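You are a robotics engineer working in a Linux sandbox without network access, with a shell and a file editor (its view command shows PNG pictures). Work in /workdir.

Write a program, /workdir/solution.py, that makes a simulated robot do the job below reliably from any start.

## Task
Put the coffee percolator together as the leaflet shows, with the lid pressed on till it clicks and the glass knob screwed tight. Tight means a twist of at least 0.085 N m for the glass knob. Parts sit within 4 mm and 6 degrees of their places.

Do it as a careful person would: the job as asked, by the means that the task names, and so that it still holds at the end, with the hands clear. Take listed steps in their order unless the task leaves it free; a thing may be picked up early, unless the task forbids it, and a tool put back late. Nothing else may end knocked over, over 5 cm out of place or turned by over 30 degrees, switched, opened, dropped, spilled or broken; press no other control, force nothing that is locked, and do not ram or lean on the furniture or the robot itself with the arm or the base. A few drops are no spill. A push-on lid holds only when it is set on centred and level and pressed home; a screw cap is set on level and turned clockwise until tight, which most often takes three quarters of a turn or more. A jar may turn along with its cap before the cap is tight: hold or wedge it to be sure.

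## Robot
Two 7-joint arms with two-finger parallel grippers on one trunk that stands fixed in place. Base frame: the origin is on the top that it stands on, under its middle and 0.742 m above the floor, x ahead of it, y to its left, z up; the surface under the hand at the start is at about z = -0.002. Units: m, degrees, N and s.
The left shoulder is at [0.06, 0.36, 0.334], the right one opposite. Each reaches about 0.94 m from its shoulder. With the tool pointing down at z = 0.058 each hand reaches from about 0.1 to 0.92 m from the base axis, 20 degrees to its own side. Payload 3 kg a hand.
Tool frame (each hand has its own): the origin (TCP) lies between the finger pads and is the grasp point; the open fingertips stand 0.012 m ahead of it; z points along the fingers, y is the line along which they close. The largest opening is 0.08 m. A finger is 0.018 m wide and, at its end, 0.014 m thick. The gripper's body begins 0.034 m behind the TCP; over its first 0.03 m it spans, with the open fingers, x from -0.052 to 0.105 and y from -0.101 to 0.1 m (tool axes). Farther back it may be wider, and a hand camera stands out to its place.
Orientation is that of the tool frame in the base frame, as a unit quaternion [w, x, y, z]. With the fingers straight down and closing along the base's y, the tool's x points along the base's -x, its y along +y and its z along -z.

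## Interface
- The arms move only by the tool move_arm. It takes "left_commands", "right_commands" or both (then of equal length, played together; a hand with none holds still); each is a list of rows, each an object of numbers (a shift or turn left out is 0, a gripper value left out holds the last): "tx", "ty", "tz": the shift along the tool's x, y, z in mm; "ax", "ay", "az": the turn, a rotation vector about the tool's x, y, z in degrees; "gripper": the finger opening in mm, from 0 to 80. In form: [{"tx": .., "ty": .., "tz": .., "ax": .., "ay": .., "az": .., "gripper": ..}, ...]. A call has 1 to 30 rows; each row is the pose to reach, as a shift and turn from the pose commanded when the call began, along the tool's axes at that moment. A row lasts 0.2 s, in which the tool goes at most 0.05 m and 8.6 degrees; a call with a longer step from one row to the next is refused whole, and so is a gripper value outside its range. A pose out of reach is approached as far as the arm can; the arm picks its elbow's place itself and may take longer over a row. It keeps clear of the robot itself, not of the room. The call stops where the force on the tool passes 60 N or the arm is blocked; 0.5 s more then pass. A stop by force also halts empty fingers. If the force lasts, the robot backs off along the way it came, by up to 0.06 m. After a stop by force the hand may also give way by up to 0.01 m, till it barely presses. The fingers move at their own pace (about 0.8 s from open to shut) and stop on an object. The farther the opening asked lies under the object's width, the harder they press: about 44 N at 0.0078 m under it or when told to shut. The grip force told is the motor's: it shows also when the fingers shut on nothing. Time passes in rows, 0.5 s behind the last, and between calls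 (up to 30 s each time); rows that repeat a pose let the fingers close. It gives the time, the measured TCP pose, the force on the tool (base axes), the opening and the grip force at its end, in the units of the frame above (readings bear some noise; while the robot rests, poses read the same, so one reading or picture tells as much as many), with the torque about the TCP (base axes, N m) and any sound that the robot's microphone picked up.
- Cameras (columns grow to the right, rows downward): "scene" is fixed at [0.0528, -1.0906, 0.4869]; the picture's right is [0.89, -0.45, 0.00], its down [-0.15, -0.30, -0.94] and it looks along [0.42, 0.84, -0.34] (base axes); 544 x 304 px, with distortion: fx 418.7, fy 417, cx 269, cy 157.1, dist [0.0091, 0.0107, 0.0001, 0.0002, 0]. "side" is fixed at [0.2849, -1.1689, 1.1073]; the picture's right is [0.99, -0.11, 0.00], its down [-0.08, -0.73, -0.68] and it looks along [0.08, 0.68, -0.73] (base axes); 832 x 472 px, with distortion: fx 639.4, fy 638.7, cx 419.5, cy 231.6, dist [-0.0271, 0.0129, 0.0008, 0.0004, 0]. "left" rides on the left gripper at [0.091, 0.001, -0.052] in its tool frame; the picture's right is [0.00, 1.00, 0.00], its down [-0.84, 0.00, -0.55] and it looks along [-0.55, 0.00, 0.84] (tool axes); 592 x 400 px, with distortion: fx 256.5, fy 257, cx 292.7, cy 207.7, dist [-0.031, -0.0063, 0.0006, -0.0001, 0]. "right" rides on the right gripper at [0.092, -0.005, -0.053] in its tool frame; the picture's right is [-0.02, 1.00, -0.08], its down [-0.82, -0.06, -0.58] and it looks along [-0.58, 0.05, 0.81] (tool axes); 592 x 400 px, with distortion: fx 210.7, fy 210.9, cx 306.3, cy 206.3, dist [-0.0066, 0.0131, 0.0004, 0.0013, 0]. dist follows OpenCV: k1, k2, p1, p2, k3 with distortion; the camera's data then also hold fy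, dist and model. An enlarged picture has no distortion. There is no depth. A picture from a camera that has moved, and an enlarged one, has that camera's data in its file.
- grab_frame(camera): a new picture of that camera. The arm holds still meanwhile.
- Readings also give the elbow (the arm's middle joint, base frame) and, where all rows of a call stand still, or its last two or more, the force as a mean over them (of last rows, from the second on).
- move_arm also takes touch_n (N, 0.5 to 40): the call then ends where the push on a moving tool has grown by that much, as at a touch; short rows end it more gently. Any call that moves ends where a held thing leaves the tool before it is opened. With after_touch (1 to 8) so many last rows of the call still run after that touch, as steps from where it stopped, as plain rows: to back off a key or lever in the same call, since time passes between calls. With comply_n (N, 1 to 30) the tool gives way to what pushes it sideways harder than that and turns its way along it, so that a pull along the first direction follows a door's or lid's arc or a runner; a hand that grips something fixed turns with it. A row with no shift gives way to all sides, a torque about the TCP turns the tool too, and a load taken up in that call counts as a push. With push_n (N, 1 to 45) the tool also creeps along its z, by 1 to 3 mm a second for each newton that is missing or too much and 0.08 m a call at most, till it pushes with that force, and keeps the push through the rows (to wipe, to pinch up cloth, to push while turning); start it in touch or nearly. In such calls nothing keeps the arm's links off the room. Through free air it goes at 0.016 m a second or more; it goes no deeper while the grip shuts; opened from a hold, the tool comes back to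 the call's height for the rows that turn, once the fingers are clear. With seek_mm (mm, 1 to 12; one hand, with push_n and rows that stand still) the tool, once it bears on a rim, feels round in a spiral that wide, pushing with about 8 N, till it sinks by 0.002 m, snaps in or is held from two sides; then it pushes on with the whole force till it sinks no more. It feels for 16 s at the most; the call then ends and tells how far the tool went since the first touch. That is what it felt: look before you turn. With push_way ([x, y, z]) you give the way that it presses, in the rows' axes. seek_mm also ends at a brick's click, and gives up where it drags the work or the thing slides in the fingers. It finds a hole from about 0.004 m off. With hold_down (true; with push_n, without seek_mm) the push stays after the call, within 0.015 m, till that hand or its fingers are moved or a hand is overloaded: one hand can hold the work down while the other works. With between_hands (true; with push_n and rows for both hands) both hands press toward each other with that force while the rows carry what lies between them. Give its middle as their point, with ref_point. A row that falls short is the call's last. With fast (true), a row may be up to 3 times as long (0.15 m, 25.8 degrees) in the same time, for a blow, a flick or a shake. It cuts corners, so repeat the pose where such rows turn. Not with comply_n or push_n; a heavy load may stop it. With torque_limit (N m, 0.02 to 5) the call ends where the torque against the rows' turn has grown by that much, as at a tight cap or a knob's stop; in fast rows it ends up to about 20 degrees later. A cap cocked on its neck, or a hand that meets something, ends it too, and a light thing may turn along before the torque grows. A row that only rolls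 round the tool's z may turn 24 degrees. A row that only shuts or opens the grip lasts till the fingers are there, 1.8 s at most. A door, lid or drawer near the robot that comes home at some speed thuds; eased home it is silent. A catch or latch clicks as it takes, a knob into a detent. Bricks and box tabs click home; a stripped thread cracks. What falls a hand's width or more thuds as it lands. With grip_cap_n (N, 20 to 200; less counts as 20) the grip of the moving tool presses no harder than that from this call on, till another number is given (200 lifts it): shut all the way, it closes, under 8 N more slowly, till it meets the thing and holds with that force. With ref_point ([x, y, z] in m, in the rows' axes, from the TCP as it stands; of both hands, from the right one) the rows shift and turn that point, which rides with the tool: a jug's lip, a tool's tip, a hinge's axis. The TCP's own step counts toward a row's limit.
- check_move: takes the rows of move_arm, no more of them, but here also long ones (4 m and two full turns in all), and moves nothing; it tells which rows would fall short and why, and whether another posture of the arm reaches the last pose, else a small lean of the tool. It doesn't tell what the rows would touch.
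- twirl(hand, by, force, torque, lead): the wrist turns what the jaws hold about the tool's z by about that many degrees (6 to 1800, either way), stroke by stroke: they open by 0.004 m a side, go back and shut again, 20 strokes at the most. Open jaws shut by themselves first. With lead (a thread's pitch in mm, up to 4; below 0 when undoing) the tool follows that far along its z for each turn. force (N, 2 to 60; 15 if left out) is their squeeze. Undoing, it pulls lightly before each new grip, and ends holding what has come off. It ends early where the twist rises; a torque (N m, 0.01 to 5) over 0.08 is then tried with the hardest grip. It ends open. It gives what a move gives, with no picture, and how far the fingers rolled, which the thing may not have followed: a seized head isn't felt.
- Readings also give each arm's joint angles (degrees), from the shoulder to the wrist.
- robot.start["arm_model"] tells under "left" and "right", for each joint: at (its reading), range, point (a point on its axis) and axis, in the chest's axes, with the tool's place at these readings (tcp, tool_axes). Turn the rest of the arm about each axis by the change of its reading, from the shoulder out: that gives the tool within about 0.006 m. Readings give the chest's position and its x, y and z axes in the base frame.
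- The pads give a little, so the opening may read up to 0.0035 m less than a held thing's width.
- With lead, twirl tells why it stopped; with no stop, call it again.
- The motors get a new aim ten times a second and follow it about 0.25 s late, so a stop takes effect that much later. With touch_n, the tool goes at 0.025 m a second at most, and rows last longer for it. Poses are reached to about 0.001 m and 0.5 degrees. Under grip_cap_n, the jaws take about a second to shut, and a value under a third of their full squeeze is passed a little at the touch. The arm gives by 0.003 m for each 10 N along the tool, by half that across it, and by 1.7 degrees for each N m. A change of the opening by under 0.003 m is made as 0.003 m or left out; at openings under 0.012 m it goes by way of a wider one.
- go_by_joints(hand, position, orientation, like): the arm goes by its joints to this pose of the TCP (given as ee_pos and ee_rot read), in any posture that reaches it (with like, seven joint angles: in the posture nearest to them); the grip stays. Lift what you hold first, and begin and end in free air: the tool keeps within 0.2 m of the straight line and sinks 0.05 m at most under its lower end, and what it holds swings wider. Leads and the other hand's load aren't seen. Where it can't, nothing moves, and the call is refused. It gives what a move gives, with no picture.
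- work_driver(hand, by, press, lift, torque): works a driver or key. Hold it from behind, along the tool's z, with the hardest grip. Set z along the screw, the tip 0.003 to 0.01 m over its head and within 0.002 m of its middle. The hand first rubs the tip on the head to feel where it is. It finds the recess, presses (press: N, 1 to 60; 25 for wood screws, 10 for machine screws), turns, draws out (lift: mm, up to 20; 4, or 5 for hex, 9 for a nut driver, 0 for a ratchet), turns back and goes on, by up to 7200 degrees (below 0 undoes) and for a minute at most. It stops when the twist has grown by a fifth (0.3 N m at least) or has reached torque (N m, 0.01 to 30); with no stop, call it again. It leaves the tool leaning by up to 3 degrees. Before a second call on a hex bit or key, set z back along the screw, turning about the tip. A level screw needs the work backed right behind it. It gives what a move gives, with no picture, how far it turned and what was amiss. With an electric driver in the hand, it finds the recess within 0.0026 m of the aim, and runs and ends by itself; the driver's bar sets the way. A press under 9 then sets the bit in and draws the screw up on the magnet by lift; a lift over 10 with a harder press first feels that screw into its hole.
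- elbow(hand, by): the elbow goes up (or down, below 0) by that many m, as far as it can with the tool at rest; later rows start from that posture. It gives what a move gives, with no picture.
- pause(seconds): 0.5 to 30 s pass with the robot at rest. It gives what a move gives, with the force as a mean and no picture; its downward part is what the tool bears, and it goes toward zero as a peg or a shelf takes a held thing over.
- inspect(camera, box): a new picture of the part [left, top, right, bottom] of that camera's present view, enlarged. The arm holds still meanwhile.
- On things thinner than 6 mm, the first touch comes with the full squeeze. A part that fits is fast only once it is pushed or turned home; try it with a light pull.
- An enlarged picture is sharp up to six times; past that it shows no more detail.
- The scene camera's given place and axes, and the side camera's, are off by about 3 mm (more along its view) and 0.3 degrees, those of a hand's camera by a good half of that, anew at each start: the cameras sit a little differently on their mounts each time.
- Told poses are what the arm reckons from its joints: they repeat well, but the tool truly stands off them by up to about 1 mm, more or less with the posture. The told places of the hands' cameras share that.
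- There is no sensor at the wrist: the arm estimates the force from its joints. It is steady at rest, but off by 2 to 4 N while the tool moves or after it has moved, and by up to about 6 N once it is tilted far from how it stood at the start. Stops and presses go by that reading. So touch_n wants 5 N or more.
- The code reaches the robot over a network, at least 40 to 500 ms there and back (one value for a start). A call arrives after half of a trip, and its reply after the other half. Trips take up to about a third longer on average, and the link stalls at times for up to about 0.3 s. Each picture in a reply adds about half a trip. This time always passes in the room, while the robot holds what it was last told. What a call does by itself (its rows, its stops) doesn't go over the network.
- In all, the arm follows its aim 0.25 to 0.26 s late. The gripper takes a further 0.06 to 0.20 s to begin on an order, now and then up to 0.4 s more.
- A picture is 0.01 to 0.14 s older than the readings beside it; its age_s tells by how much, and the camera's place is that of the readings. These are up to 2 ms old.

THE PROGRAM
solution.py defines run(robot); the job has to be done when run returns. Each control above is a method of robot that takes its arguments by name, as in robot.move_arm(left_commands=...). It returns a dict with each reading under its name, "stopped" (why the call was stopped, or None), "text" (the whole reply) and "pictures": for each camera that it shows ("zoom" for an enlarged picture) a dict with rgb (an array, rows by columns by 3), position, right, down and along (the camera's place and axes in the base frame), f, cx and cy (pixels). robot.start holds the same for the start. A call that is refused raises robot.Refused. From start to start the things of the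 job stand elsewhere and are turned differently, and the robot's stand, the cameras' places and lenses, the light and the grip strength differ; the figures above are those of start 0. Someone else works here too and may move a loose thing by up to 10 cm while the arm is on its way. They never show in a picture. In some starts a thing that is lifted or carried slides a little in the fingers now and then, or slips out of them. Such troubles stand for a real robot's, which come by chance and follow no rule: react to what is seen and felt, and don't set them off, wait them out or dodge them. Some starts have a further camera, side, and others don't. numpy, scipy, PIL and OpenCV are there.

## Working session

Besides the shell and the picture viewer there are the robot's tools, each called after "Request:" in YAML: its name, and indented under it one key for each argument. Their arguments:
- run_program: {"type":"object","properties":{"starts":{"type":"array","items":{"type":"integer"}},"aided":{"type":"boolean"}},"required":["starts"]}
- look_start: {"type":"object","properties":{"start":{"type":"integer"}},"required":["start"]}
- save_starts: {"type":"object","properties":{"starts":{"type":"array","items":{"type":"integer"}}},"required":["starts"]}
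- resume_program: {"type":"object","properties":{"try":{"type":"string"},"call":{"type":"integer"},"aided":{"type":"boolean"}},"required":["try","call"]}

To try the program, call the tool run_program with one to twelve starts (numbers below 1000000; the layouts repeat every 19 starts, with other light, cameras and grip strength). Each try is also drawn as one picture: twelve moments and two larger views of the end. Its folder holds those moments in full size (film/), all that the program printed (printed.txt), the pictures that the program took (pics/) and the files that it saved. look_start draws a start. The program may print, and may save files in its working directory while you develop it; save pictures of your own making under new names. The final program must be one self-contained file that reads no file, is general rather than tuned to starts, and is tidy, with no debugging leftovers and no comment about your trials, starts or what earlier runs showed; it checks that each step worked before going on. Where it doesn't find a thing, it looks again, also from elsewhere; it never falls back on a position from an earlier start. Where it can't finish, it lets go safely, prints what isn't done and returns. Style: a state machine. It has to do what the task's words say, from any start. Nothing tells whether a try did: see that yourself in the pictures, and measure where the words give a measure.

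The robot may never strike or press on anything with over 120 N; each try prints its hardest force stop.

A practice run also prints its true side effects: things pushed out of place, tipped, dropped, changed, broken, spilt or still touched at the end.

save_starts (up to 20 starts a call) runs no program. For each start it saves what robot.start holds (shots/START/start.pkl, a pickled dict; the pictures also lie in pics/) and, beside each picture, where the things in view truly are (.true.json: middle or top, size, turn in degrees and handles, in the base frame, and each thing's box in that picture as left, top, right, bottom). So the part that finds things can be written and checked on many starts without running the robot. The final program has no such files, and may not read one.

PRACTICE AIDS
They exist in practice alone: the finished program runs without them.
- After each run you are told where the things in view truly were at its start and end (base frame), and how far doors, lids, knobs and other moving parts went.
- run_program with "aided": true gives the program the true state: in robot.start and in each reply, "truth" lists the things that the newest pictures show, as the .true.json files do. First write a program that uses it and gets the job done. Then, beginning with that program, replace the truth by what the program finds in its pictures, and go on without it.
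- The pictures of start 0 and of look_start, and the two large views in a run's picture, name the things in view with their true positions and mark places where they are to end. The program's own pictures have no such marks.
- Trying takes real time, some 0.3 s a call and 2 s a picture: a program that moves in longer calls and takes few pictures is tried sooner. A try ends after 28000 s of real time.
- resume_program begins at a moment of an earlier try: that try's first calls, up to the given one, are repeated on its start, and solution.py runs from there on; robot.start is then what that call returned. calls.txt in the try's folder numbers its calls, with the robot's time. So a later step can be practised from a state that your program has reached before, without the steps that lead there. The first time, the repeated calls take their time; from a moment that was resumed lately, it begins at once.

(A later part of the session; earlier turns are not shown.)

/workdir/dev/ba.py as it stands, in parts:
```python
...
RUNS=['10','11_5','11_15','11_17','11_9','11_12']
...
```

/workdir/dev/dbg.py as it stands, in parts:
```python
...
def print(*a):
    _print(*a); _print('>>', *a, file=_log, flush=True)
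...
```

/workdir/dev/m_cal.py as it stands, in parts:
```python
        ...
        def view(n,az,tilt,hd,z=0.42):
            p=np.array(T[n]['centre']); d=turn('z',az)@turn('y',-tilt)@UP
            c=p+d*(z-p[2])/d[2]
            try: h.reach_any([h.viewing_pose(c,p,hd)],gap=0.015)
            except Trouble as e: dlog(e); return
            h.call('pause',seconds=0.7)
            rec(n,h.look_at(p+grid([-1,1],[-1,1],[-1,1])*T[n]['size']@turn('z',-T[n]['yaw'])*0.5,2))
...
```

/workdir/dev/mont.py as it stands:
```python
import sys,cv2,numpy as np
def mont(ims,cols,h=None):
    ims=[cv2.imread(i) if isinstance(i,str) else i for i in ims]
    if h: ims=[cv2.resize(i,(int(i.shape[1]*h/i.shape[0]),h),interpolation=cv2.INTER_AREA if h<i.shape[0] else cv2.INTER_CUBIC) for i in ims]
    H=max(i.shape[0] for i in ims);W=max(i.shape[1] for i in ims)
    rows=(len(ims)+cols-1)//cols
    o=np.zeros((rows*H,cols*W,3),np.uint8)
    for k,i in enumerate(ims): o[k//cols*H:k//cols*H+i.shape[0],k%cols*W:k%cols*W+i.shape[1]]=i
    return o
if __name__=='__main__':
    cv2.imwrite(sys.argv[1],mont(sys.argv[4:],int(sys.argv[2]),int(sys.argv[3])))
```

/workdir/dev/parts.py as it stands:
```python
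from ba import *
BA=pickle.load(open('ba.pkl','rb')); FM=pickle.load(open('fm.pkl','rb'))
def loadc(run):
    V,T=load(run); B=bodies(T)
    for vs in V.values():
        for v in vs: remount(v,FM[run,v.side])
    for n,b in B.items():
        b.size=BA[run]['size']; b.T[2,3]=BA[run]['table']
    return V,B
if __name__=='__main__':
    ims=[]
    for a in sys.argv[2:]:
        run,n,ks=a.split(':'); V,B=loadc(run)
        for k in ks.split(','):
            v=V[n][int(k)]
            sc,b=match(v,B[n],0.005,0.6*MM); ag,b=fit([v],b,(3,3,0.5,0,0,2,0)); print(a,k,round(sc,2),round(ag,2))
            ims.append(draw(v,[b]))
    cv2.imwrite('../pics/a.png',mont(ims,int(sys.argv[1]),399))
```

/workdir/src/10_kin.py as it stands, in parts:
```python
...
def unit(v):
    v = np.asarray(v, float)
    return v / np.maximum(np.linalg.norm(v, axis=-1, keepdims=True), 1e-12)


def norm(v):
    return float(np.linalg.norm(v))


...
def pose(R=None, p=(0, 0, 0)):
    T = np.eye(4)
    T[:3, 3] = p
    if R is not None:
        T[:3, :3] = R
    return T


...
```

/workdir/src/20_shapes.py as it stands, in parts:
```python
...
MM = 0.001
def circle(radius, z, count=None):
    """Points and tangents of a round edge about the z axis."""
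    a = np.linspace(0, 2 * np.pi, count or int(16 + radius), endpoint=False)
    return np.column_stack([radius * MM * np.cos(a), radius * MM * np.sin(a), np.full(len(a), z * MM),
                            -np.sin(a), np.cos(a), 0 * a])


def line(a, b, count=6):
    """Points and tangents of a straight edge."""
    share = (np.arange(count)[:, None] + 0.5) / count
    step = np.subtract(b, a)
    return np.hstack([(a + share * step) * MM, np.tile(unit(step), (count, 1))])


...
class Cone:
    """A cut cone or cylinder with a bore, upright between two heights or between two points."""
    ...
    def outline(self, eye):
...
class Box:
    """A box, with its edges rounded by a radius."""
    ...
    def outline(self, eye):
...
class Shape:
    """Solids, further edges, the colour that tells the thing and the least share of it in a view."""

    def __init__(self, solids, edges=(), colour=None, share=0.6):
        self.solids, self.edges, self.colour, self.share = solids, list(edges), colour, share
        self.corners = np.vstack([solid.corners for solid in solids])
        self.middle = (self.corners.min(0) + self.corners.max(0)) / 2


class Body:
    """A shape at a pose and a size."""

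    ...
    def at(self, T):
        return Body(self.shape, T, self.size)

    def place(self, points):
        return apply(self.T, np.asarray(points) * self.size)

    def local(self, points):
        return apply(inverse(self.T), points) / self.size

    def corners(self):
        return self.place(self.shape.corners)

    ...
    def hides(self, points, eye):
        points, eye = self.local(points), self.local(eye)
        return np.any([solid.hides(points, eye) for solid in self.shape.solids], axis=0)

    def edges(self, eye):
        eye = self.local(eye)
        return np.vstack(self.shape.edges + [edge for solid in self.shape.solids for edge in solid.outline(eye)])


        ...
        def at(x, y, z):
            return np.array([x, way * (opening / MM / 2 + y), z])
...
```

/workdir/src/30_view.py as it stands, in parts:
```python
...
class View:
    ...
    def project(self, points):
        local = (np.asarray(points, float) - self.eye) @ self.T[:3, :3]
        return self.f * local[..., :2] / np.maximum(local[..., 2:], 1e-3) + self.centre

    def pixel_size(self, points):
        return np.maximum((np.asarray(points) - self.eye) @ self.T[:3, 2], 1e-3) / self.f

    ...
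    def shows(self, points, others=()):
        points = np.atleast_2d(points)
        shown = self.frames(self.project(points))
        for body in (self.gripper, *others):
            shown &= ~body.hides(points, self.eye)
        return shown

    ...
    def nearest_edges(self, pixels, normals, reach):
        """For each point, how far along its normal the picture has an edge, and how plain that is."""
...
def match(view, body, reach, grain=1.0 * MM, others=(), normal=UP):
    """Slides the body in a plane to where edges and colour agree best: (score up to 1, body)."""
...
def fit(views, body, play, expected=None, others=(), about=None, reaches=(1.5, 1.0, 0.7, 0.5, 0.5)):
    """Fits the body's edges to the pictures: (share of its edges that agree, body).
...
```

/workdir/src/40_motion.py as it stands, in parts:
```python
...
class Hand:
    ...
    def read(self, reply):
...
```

View /workdir/pics/a.png

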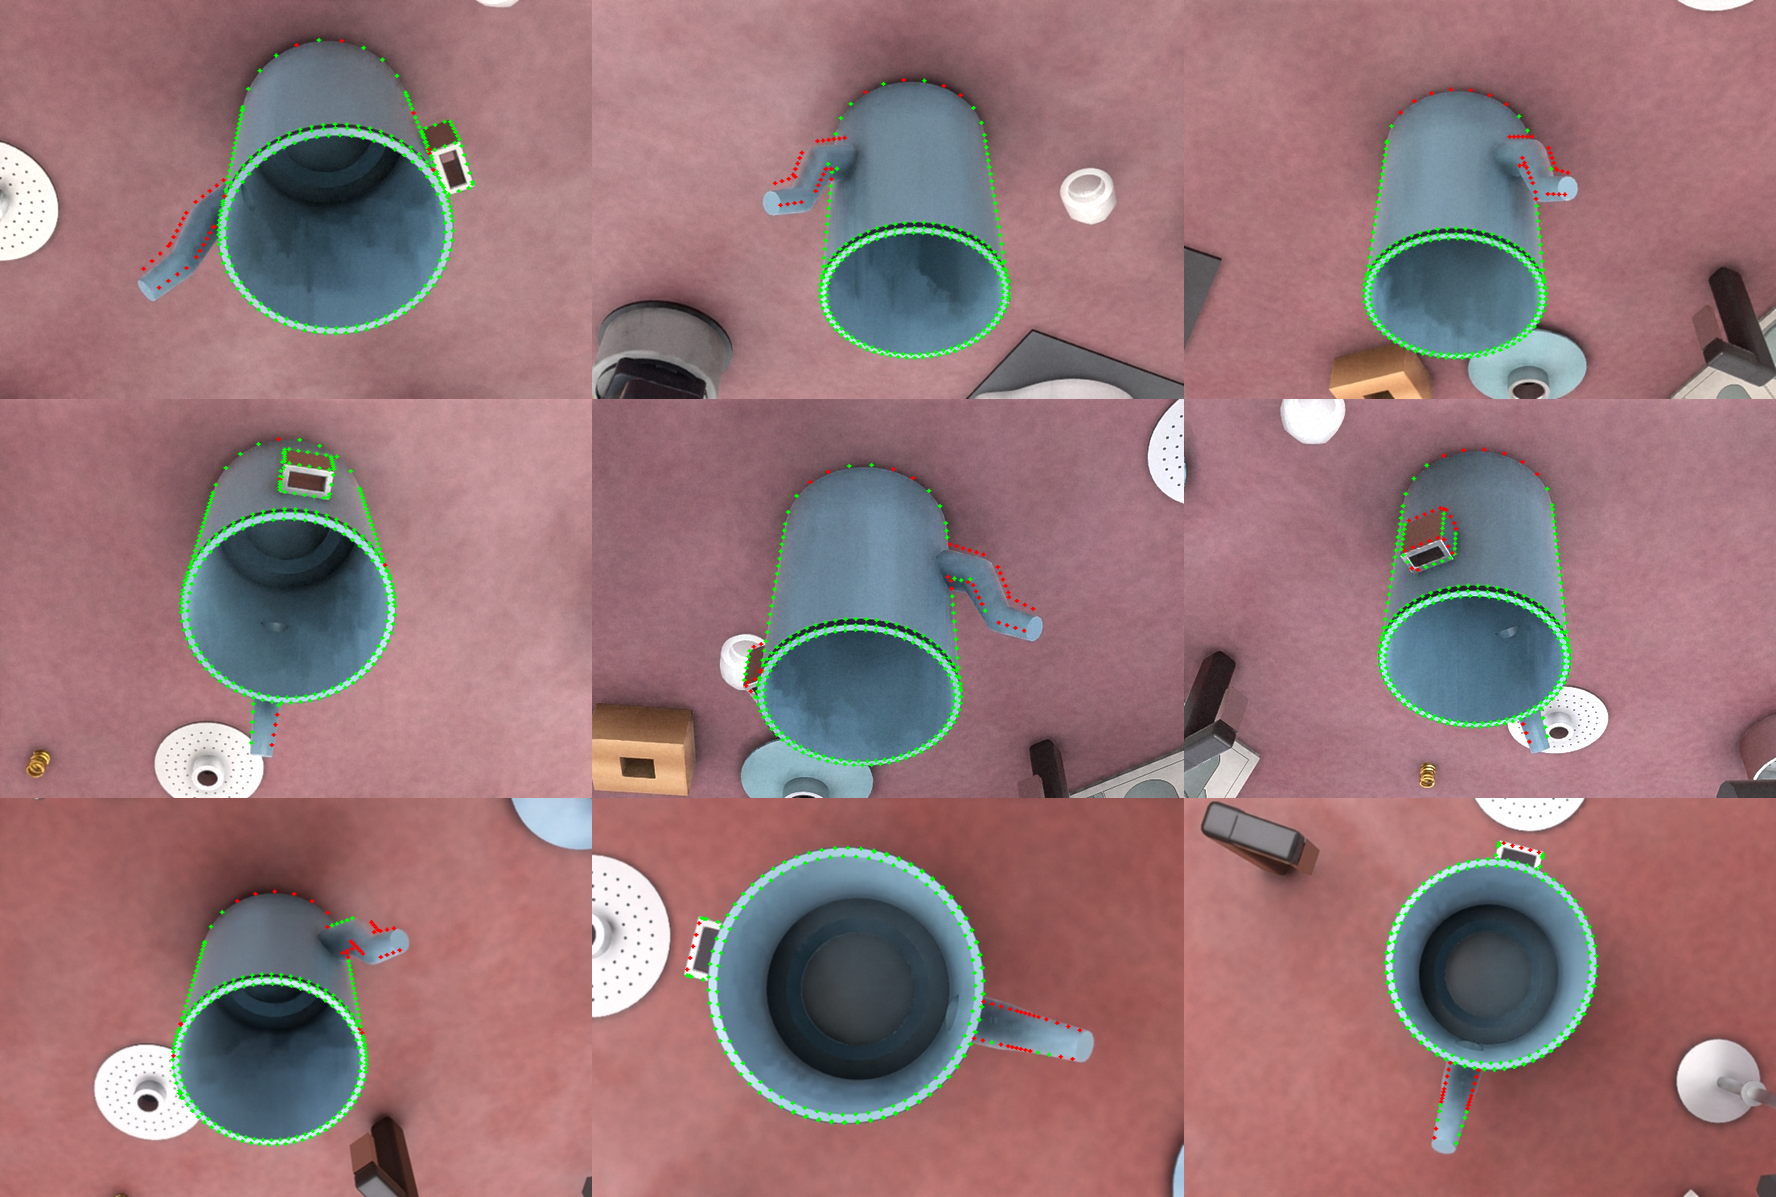

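```bash
cd /workdir/dev && cat > dims.py <<'E'
from parts import *
DATA={r:loadc(r) for r in RUNS}
def fitdims(name,make,p0,reaches=(1.5,1,0.7,0.5,0.5),prior=2.,yaw=2):
    p=np.array(p0,float); items=[]
    for run,(V,B) in DATA.items():
        if name not in V: continue
        b0=Body(make(p),B[name].T,B[name].size)
        bs=[match(v,b0,0.004,0.6*MM)[1] for v in V[name]]
        b=b0.at(pose(b0.T[:3,:3],np.median([x.T[:3,3] for x in bs],0)))
        items.append([V[name],b])
    for reach in reaches:
        S=make(p); Sn=[make(p+0.001*(np.arange(len(p))==i)) for i in range(len(p))]
        Hh=np.eye(len(p))/prior**2; g=-(p-p0)/prior**2; ags=[]
        for it in items:
            vs,b=it; b.shape=S
            _,b=fit(vs,b,(3,3,0.4,0,0,yaw,0),reaches=(1.5,1,1)); it[1]=b
            for v in vs:
                ag,bv=fit([v],b,(.4,.4,.3,0,0,0,0),reaches=(1,.7,.5)); ags.append(ag)
                E0=bv.edges(v.eye); P=bv.place(E0[:,:3]); px=v.project(P)
                tg=v.project(bv.place(E0[:,:3]+1e-4*E0[:,3:]))-px; nr=unit(tg[:,::-1]*(1,-1)); gr=v.pixel_size(P)
                k=v.shows(P,[bv])&(np.linalg.norm(tg,axis=1)*gr>0.015*MM)
                span=max(reach*MM/np.median(gr),2); off,pl=v.nearest_edges(px,nr,span)
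                try: J=np.column_stack([((v.project(bv.place(Body(s,bv.T,bv.size).edges(v.eye)[:,:3]))-px)*nr).sum(1)/0.001 for s in Sn])
                except ValueError: continue
                w=k*pl/(1+(off/(0.5*span))**2)**2
                Jv=np.column_stack([((v.project(P+1e-5*e)-px)*nr).sum(1)/0.01 for e in np.eye(3)])
                A=J.T@(J*w[:,None]); Bm=J.T@(Jv*w[:,None]); C=np.linalg.inv(Jv.T@(Jv*w[:,None])+np.eye(3)*100)
                Hh+=A-Bm@C@Bm.T; g+=J.T@(off*w)-Bm@C@(Jv.T@(off*w))
        p+=np.linalg.solve(Hh,g); print(name,reach,round(np.mean(ags),3),p.round(2))
    return p
if __name__=='__main__':
  if 'pot' in sys.argv:
    def pot(p):
        return Shape([Cone(0, 140, 50, bore=47), Cone(0, 3, 50, outlined=False),
                  Box((p[0], -p[1], p[2]), (p[3], p[1], p[4])),
                  Cone((-49, 0, p[5]), (-71, 0, p[6]), p[7], p[8]), Cone((p[9], 0, 80), (p[10], 0, 111), p[11], p[12]),
                  Cone((-79, 0, p[13]), (-92, 0, p[14]), p[15], p[16])],
                 [circle(p[17], 140,60), circle(p[18], 140,60), circle(50.3, p[19]), circle(50, 0, 24),
                  line((p[20],-8,p[4]),(p[20],8,p[4])),line((p[21],-8,p[4]),(p[21],8,p[4])),line((54,p[22],p[4]),(60,p[22],p[4]),3),line((54,-p[22],p[4]),(60,-p[22],p[4]),3)],'teal')
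    fitdims('pot',pot,[49.8,11.8,87,63.8,114,56,79,9,8,-71.5,-78,8,7,113,129,7,5.5,47,50.1,136,53.1,60.7,8.8],(3,2,1.5,1,.7,.5))
E
time python3 dims.py pot; python3 parts.py 3 10:stem:0,1 10:spring:0 11_5:spring:0,1 11_9:spring:1 10:basket:0,1 11_17:basket:2
```

```text
pot 3 0.846 [ 49.92  11.88  87.13  63.86 114.42  57.79  79.03   9.72   9.06 -70.27 -76.46   8.66   7.2  115.79 129.82   7.     5.91  46.94  50.12 136.18  53.4   60.91   8.7 ]
pot 2 0.867 [ 49.94  11.89  87.2   63.88 114.51  59.21  79.71  10.35   9.43 -69.47 -75.38   9.04   7.41 117.21 130.07   7.     6.01  46.92  50.11 136.18  53.43  60.92   8.69]
pot 1.5 0.878 [ 49.95  11.89  87.24  63.88 114.53  59.76  80.06  10.59   9.64 -68.94 -75.17   9.32   7.44 117.62 130.14   6.99   6.02  46.91  50.11 136.15  53.44  60.93   8.69]
pot 1 0.887 [ 49.95  11.9   87.27  63.88 114.54  59.7   80.32  10.58   9.79 -68.69 -75.18   9.48   7.44 117.7  130.16   7.     6.02  46.91  50.1  136.11  53.44  60.93   8.69]
pot 0.7 0.89 [ 49.96  11.9   87.28  63.88 114.56  59.76  80.52  10.63   9.9  -68.57 -75.21   9.58   7.42 117.73 130.16   7.01   6.02  46.91  50.1  136.08  53.45  60.93   8.69]
pot 0.5 0.89 [ 49.97  11.9   87.28  63.89 114.56  59.77  80.74  10.66  10.   -68.51 -75.24   9.66   7.41 117.74 130.15   7.01   6.03  46.91  50.11 136.07  53.46  60.93   8.69]
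10:stem:0,1 0 0.8 0.97
10:stem:0,1 1 0.75 0.95
10:spring:0 0 0.58 0.65
11_5:spring:0,1 0 0.59 0.62
11_5:spring:0,1 1 0.47 0.65
11_9:spring:1 1 0.69 0.7
10:basket:0,1 0 0.78 0.87
10:basket:0,1 1 0.89 0.99
11_17:basket:2 2 0.68 0.81
real	0m27.364s
user	0m25.224s
sys	0m2.191s
```

View /workdir/pics/a.png

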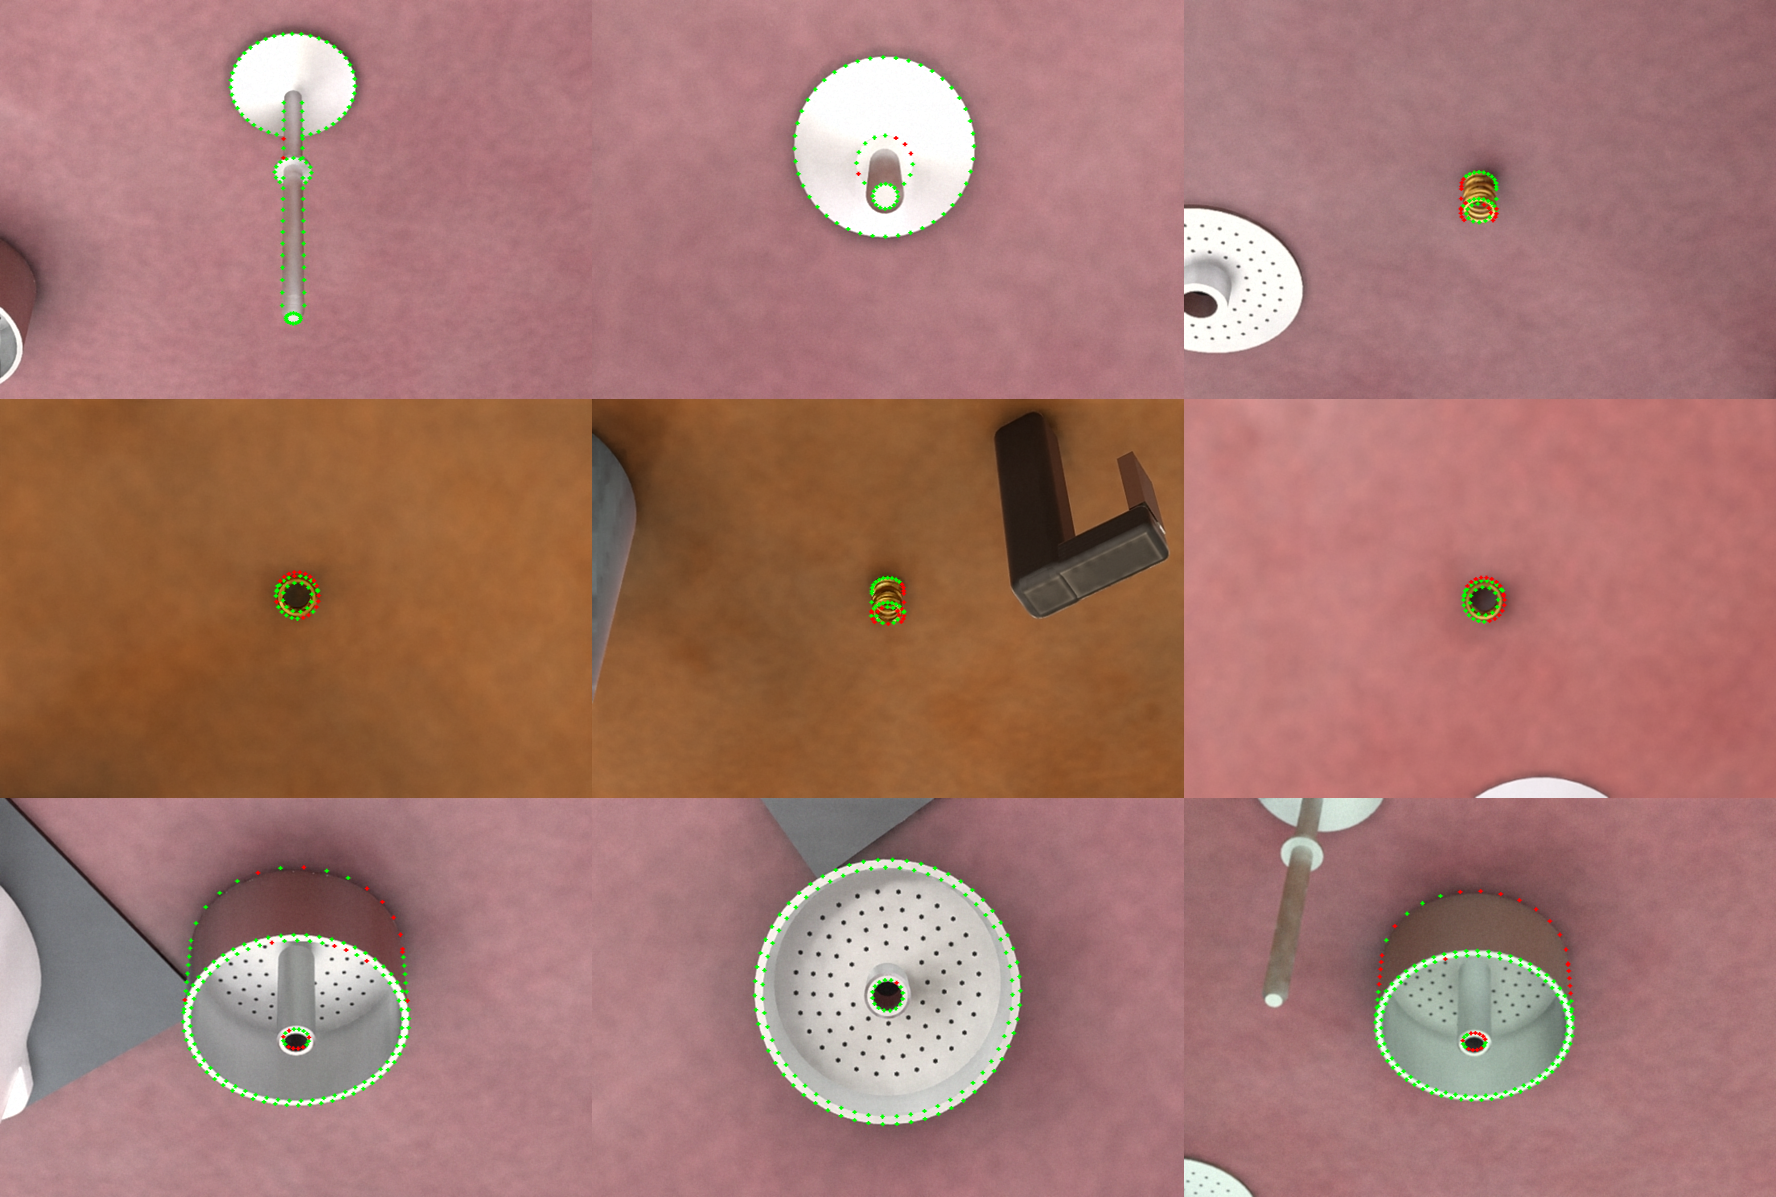

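```bash
cd /workdir/dev && cat >> dims.py <<'E'
  if 'rest' in sys.argv:
    fitdims('stem',lambda p: Shape([Cone(0, 3, 28, outlined=False), Cone(3, 12, 28, 4.5), Cone(12, 143, p[0]),
                   Cone(143, 146, 4, 2.6, outlined=False), Cone(62, 64, 7.5, outlined=False)],
                  [circle(p[1], p[2],40), circle(p[3], p[4], 16), circle(p[5], p[6], 16)], 'pale', 0.45),[4,28,3,7.5,64,2.6,146],(1,.7,.5),0.3,0)
    fitdims('basket',lambda p: Shape([Cone(2, 44, 42, bore=39.5), Cone(0, 3, 40, outlined=False),
                     Cone(3, 50, 7, bore=4.8, outlined=False)],
                    [circle(p[0], p[1],50), circle(p[2], p[1],50), circle(42, p[3], 30), circle(p[4], p[5], 16)], 'pale', 0.45),[42,44,39.5,2,4.8,51],(1.5,1,.7,.5),0.5,0)
    fitdims('spreader',lambda p: Shape([Cone(0, 3, 42, bore=7.8, outlined=False), Cone(3, 13, 11.5, bore=7.8, outlined=False)],
                      [circle(p[0], p[1],50), circle(p[2], p[3],24),circle(p[4],p[5],24)], 'pale'),[42,3,7.8,14.5,11.5,15],(1.5,1,.7,.5),0.5,0)
    fitdims('lid',lambda p:Shape([Cone(0, 7, 46.2, bore=42, outlined=False), Cone(7, 9, 52, bore=42, outlined=False),
                  Cone(9, 19, 52, 18, bore=13.8, outlined=False), Cone(19, 31, 18, bore=13.8, outlined=False)],
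                 [circle(p[0], p[1],60), circle(p[2], p[3],30), circle(p[4],p[5],30),circle(p[6],p[7],30)], 'teal'),[52,9,18,33,13.8,32,18,19],(1.5,1,.7,.5),0.5,0)
    fitdims('knob',lambda p:Shape([Cone(0, 8, 13), Cone(8, 22, p[0], p[1]), Cone(22, 30, p[1], p[2]), Cone(30, 34, p[2], p[3])],
                  [circle(p[0], p[4],34), circle(p[1],p[5],34)], 'pale'),[18,17,11,2,8,22],(1.5,1,.7,.5),1,0)
    fitdims('handle',lambda p:Shape([Box((-p[0], -p[1], 0), (p[0], p[1], p[2]), p[3]),
                     Box((p[4], -p[5], p[6]), (-7, p[5], p[7]), p[3]),
                     Box((p[8], -p[9], p[10]), (p[11], p[9], p[6]))], [], 'black', 0.5),[10,10,101.5,3,-43,9,87.5,101.5,-43,8,57.5,-37],(1.5,1,.7,.5),1)
E
time python3 dims.py rest; python3 parts.py 3 10:spreader:0,1 10:lid:0,1 10:knob:0,1 11_5:knob:2 10:handle:0,2
```

```text
stem 1 0.931 [  3.98  28.11   3.23   7.53  63.63   2.61 145.82]
stem 0.7 0.9 [  3.98  28.13   3.28   7.54  63.61   2.62 145.81]
stem 0.5 0.875 [  3.98  28.14   3.29   7.55  63.64   2.62 145.84]
basket 1.5 0.75 [41.99 43.97 39.36  2.26  4.66 51.04]
basket 1 0.765 [41.99 43.96 39.33  2.22  4.58 51.13]
basket 0.7 0.768 [41.99 43.95 39.33  2.02  4.55 51.19]
basket 0.5 0.771 [41.99 43.93 39.33  1.87  4.53 51.22]
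spreader 1.5 0.764 [42.09  2.7   7.78 15.1  11.94 15.11]
spreader 1 0.891 [42.12  2.64  7.79 15.19 12.   15.12]
spreader 0.7 0.888 [42.13  2.63  7.79 15.2  12.01 15.12]
spreader 0.5 0.888 [42.13  2.63  7.79 15.2  12.01 15.12]
lid 1.5 0.905 [52.12  8.92 18.04 33.   13.6  31.87 17.93 18.83]
lid 1 0.971 [52.16  8.93 18.05 33.02 13.48 31.86 17.92 18.82]
lid 0.7 0.931 [52.17  8.94 18.05 33.04 13.44 31.92 17.93 18.86]
lid 0.5 0.925 [52.18  8.95 18.06 33.05 13.43 31.94 17.95 18.88]
knob 1.5 0.615 [18.03 17.08 11.74  2.    7.86 22.11]
knob 1 0.656 [18.04 17.08 12.12  2.    7.7  22.15]
knob 0.7 0.67 [18.06 17.07 12.25  2.    7.6  22.18]
knob 0.5 0.689 [18.06 17.07 12.33  2.    7.54 22.19]
handle 1.5 0.696 [ 10.01   9.83 101.45   3.13 -42.8    8.86  87.47 101.47 -42.79   7.99  57.49 -36.76]
handle 1 0.767 [  9.96   9.77 101.52   3.13 -42.73   8.79  87.42 101.47 -42.71   7.99  57.43 -36.7 ]
handle 0.7 0.803 [  9.96   9.78 101.56   3.18 -42.67   8.76  87.36 101.51 -42.63   7.99  57.42 -36.66]
handle 0.5 0.812 [  9.97   9.78 101.56   3.22 -42.61   8.76  87.34 101.53 -42.56   7.99  57.42 -36.59]
10:spreader:0,1 0 0.89 1.0
10:spreader:0,1 1 0.92 1.0
10:lid:0,1 0 0.86 1.0
10:lid:0,1 1 0.86 1.0
10:knob:0,1 0 0.21 0.35
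10:knob:0,1 1 0.89 1.0
11_5:knob:2 2 0.03 0.16
10:handle:0,2 0 0.62 0.83
10:handle:0,2 2 0.69 0.64
real	0m11.449s
user	0m10.084s
sys	0m1.453s
```

View /workdir/pics/a.png

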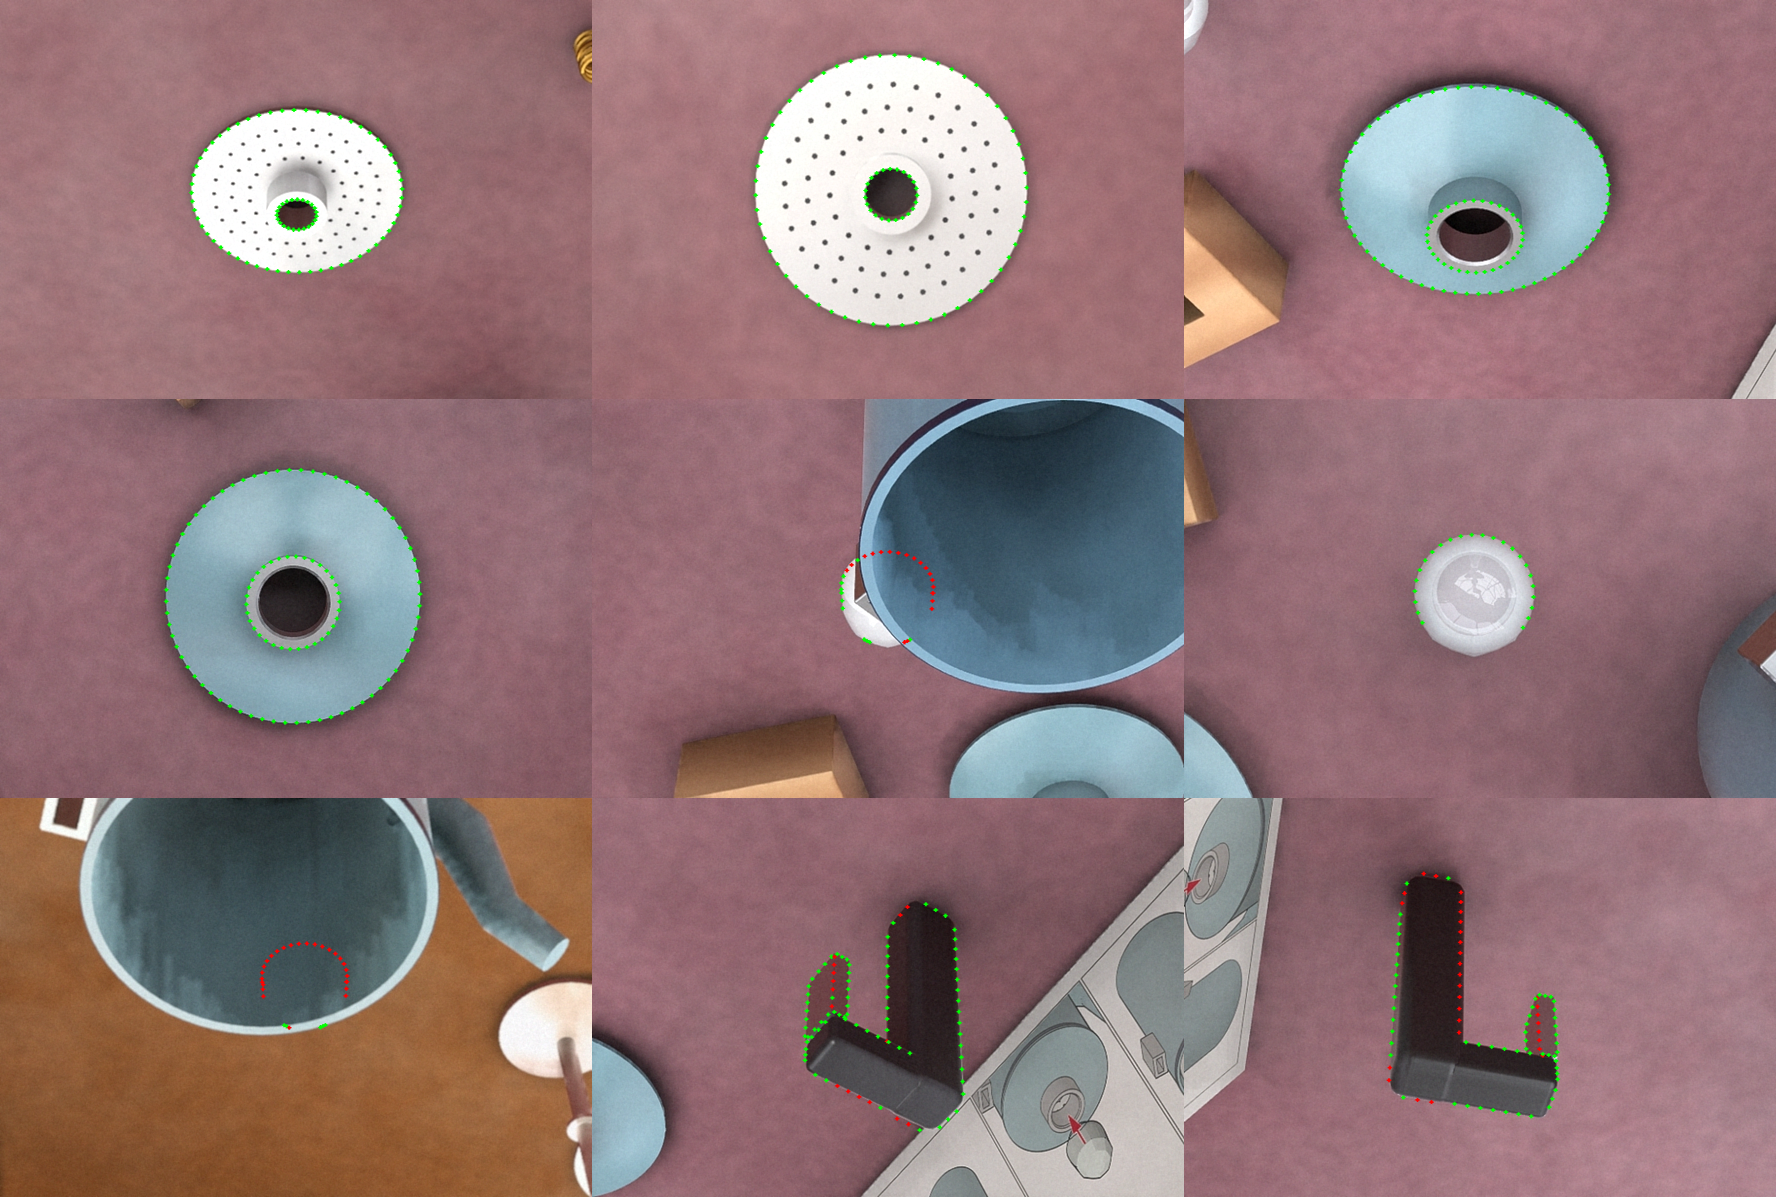

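```bash
cd /workdir && python3 - <<'E'
s=open('src/20_shapes.py').read()
s=s.replace('''    """Solids, further edges, the colour that tells the thing and the least share of it in a view."""

    def __init__(self, solids, edges=(), colour=None, share=0.6):
        self.solids, self.edges, self.colour, self.share = solids, list(edges), colour, share
''','''    """Solids, further edges, the colour that tells the thing and the least share of it in a view.

    Ridges are soft edges that show only where they are part of the outline.
    """

    def __init__(self, solids, edges=(), colour=None, share=0.6, ridges=()):
        self.solids, self.edges, self.ridges = solids, list(edges), ridges
        self.colour, self.share = colour, share
''')
s=s.replace('''        self.middle = (self.corners.min(0) + self.corners.max(0)) / 2
''','''        self.middle = (self.corners.min(0) + self.corners.max(0)) / 2

    def hides(self, points, eye):
        return np.any([solid.hides(points, eye) for solid in self.solids], axis=0)
''')
s=s.replace('''        points, eye = self.local(points), self.local(eye)
        return np.any([solid.hides(points, eye) for solid in self.shape.solids], axis=0)
''','''        return self.shape.hides(self.local(points), self.local(eye))
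''')
s=s.replace('''        return np.vstack(self.shape.edges + [edge for solid in self.shape.solids for edge in solid.outline(eye)])
''','''        outline = [edge for solid in self.shape.solids for edge in solid.outline(eye)]
        outline += [ridge[~self.shape.hides(ridge[:, :3], 2 * ridge[:, :3] - eye)] for ridge in self.shape.ridges]
        return np.vstack(self.shape.edges + outline)
''')
open('src/20_shapes.py','w').write(s)
E
cd dev; sed -i 's/np.eye(3)\*100)/np.eye(3)*20)/' dims.py; cat >> dims.py <<'E'
  if 'kh' in sys.argv:
    fitdims('knob',lambda p:Shape([Cone(0, 8, 13), Cone(8, 22, p[0], p[1]), Cone(22, 30, p[1], p[2]), Cone(30, 34, p[2], p[3])],
                  [circle(p[0], 8,34)], 'pale',ridges=[circle(p[1],22,34),circle(p[2],30,30),circle(p[3],34,12)]),[18,17,12,3],(1.5,1,1,1,.7,.5),2,0)
    fitdims('handle',lambda p:Shape([Box((-p[0], -p[1], 0), (p[0], p[1], p[2]), p[3]),
                     Box((p[4], -p[5], p[6]), (-7, p[5], p[7]), p[3]),
                     Box((p[8], -p[9], p[10]), (p[11], p[9], p[6]))], [], 'black', 0.5),[10,10,101.5,3,-42.5,9,87.5,101.5,-42.5,8,57.5,-36.5],(1.5,1.5,1,1,1,1,1,.7,.7,.7,.5),2)
E
python3 dims.py kh; cd ..; python3 dev/lib.py 8 3 399 22 23 24 26 27 28
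```

```text
knob 1.5 0.808 [18.08 17.   12.28  3.  ]
knob 1 0.818 [18.09 16.99 12.41  3.  ]
knob 1 0.825 [18.1  16.98 12.49  3.  ]
knob 1 0.823 [18.1  16.98 12.53  3.  ]
knob 0.7 0.822 [18.11 16.98 12.56  3.  ]
knob 0.5 0.819 [18.11 16.98 12.58  3.  ]
handle 1.5 0.764 [ 10.11   9.85 101.48   3.3  -42.26   8.89  87.36 101.44 -42.18   8.01  57.46 -36.17]
handle 1.5 0.846 [ 10.22   9.81 101.17   3.4  -42.18   8.82  87.13 101.39 -42.09   8.05  57.33 -36.13]
handle 1 0.854 [ 10.27   9.79 100.96   3.47 -42.14   8.8   86.99 101.36 -42.05   8.05  57.23 -36.1 ]
handle 1 0.859 [ 10.32   9.77 100.79   3.51 -42.12   8.8   86.84 101.27 -42.03   8.05  57.12 -36.07]
handle 1 0.853 [ 10.34   9.74 100.64   3.5  -42.1    8.78  86.68 101.14 -42.01   8.07  56.99 -36.06]
handle 1 0.845 [ 10.36   9.7  100.49   3.47 -42.08   8.76  86.53 101.01 -42.     8.08  56.86 -36.05]
handle 1 0.85 [ 10.38   9.68 100.36   3.46 -42.07   8.76  86.4  100.87 -41.98   8.09  56.73 -36.04]
handle 0.7 0.852 [ 10.38   9.67 100.25   3.47 -42.06   8.75  86.29 100.79 -41.98   8.08  56.62 -36.02]
handle 0.7 0.854 [ 10.39   9.67 100.14   3.48 -42.06   8.75  86.2  100.71 -41.97   8.08  56.54 -36.02]
handle 0.7 0.85 [ 10.39   9.66 100.05   3.47 -42.05   8.75  86.13 100.63 -41.97   8.08  56.46 -36.01]
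handle 0.5 0.849 [ 10.39   9.62  99.98   3.43 -42.04   8.74  86.07 100.55 -41.96   8.06  56.37 -36.  ]
```

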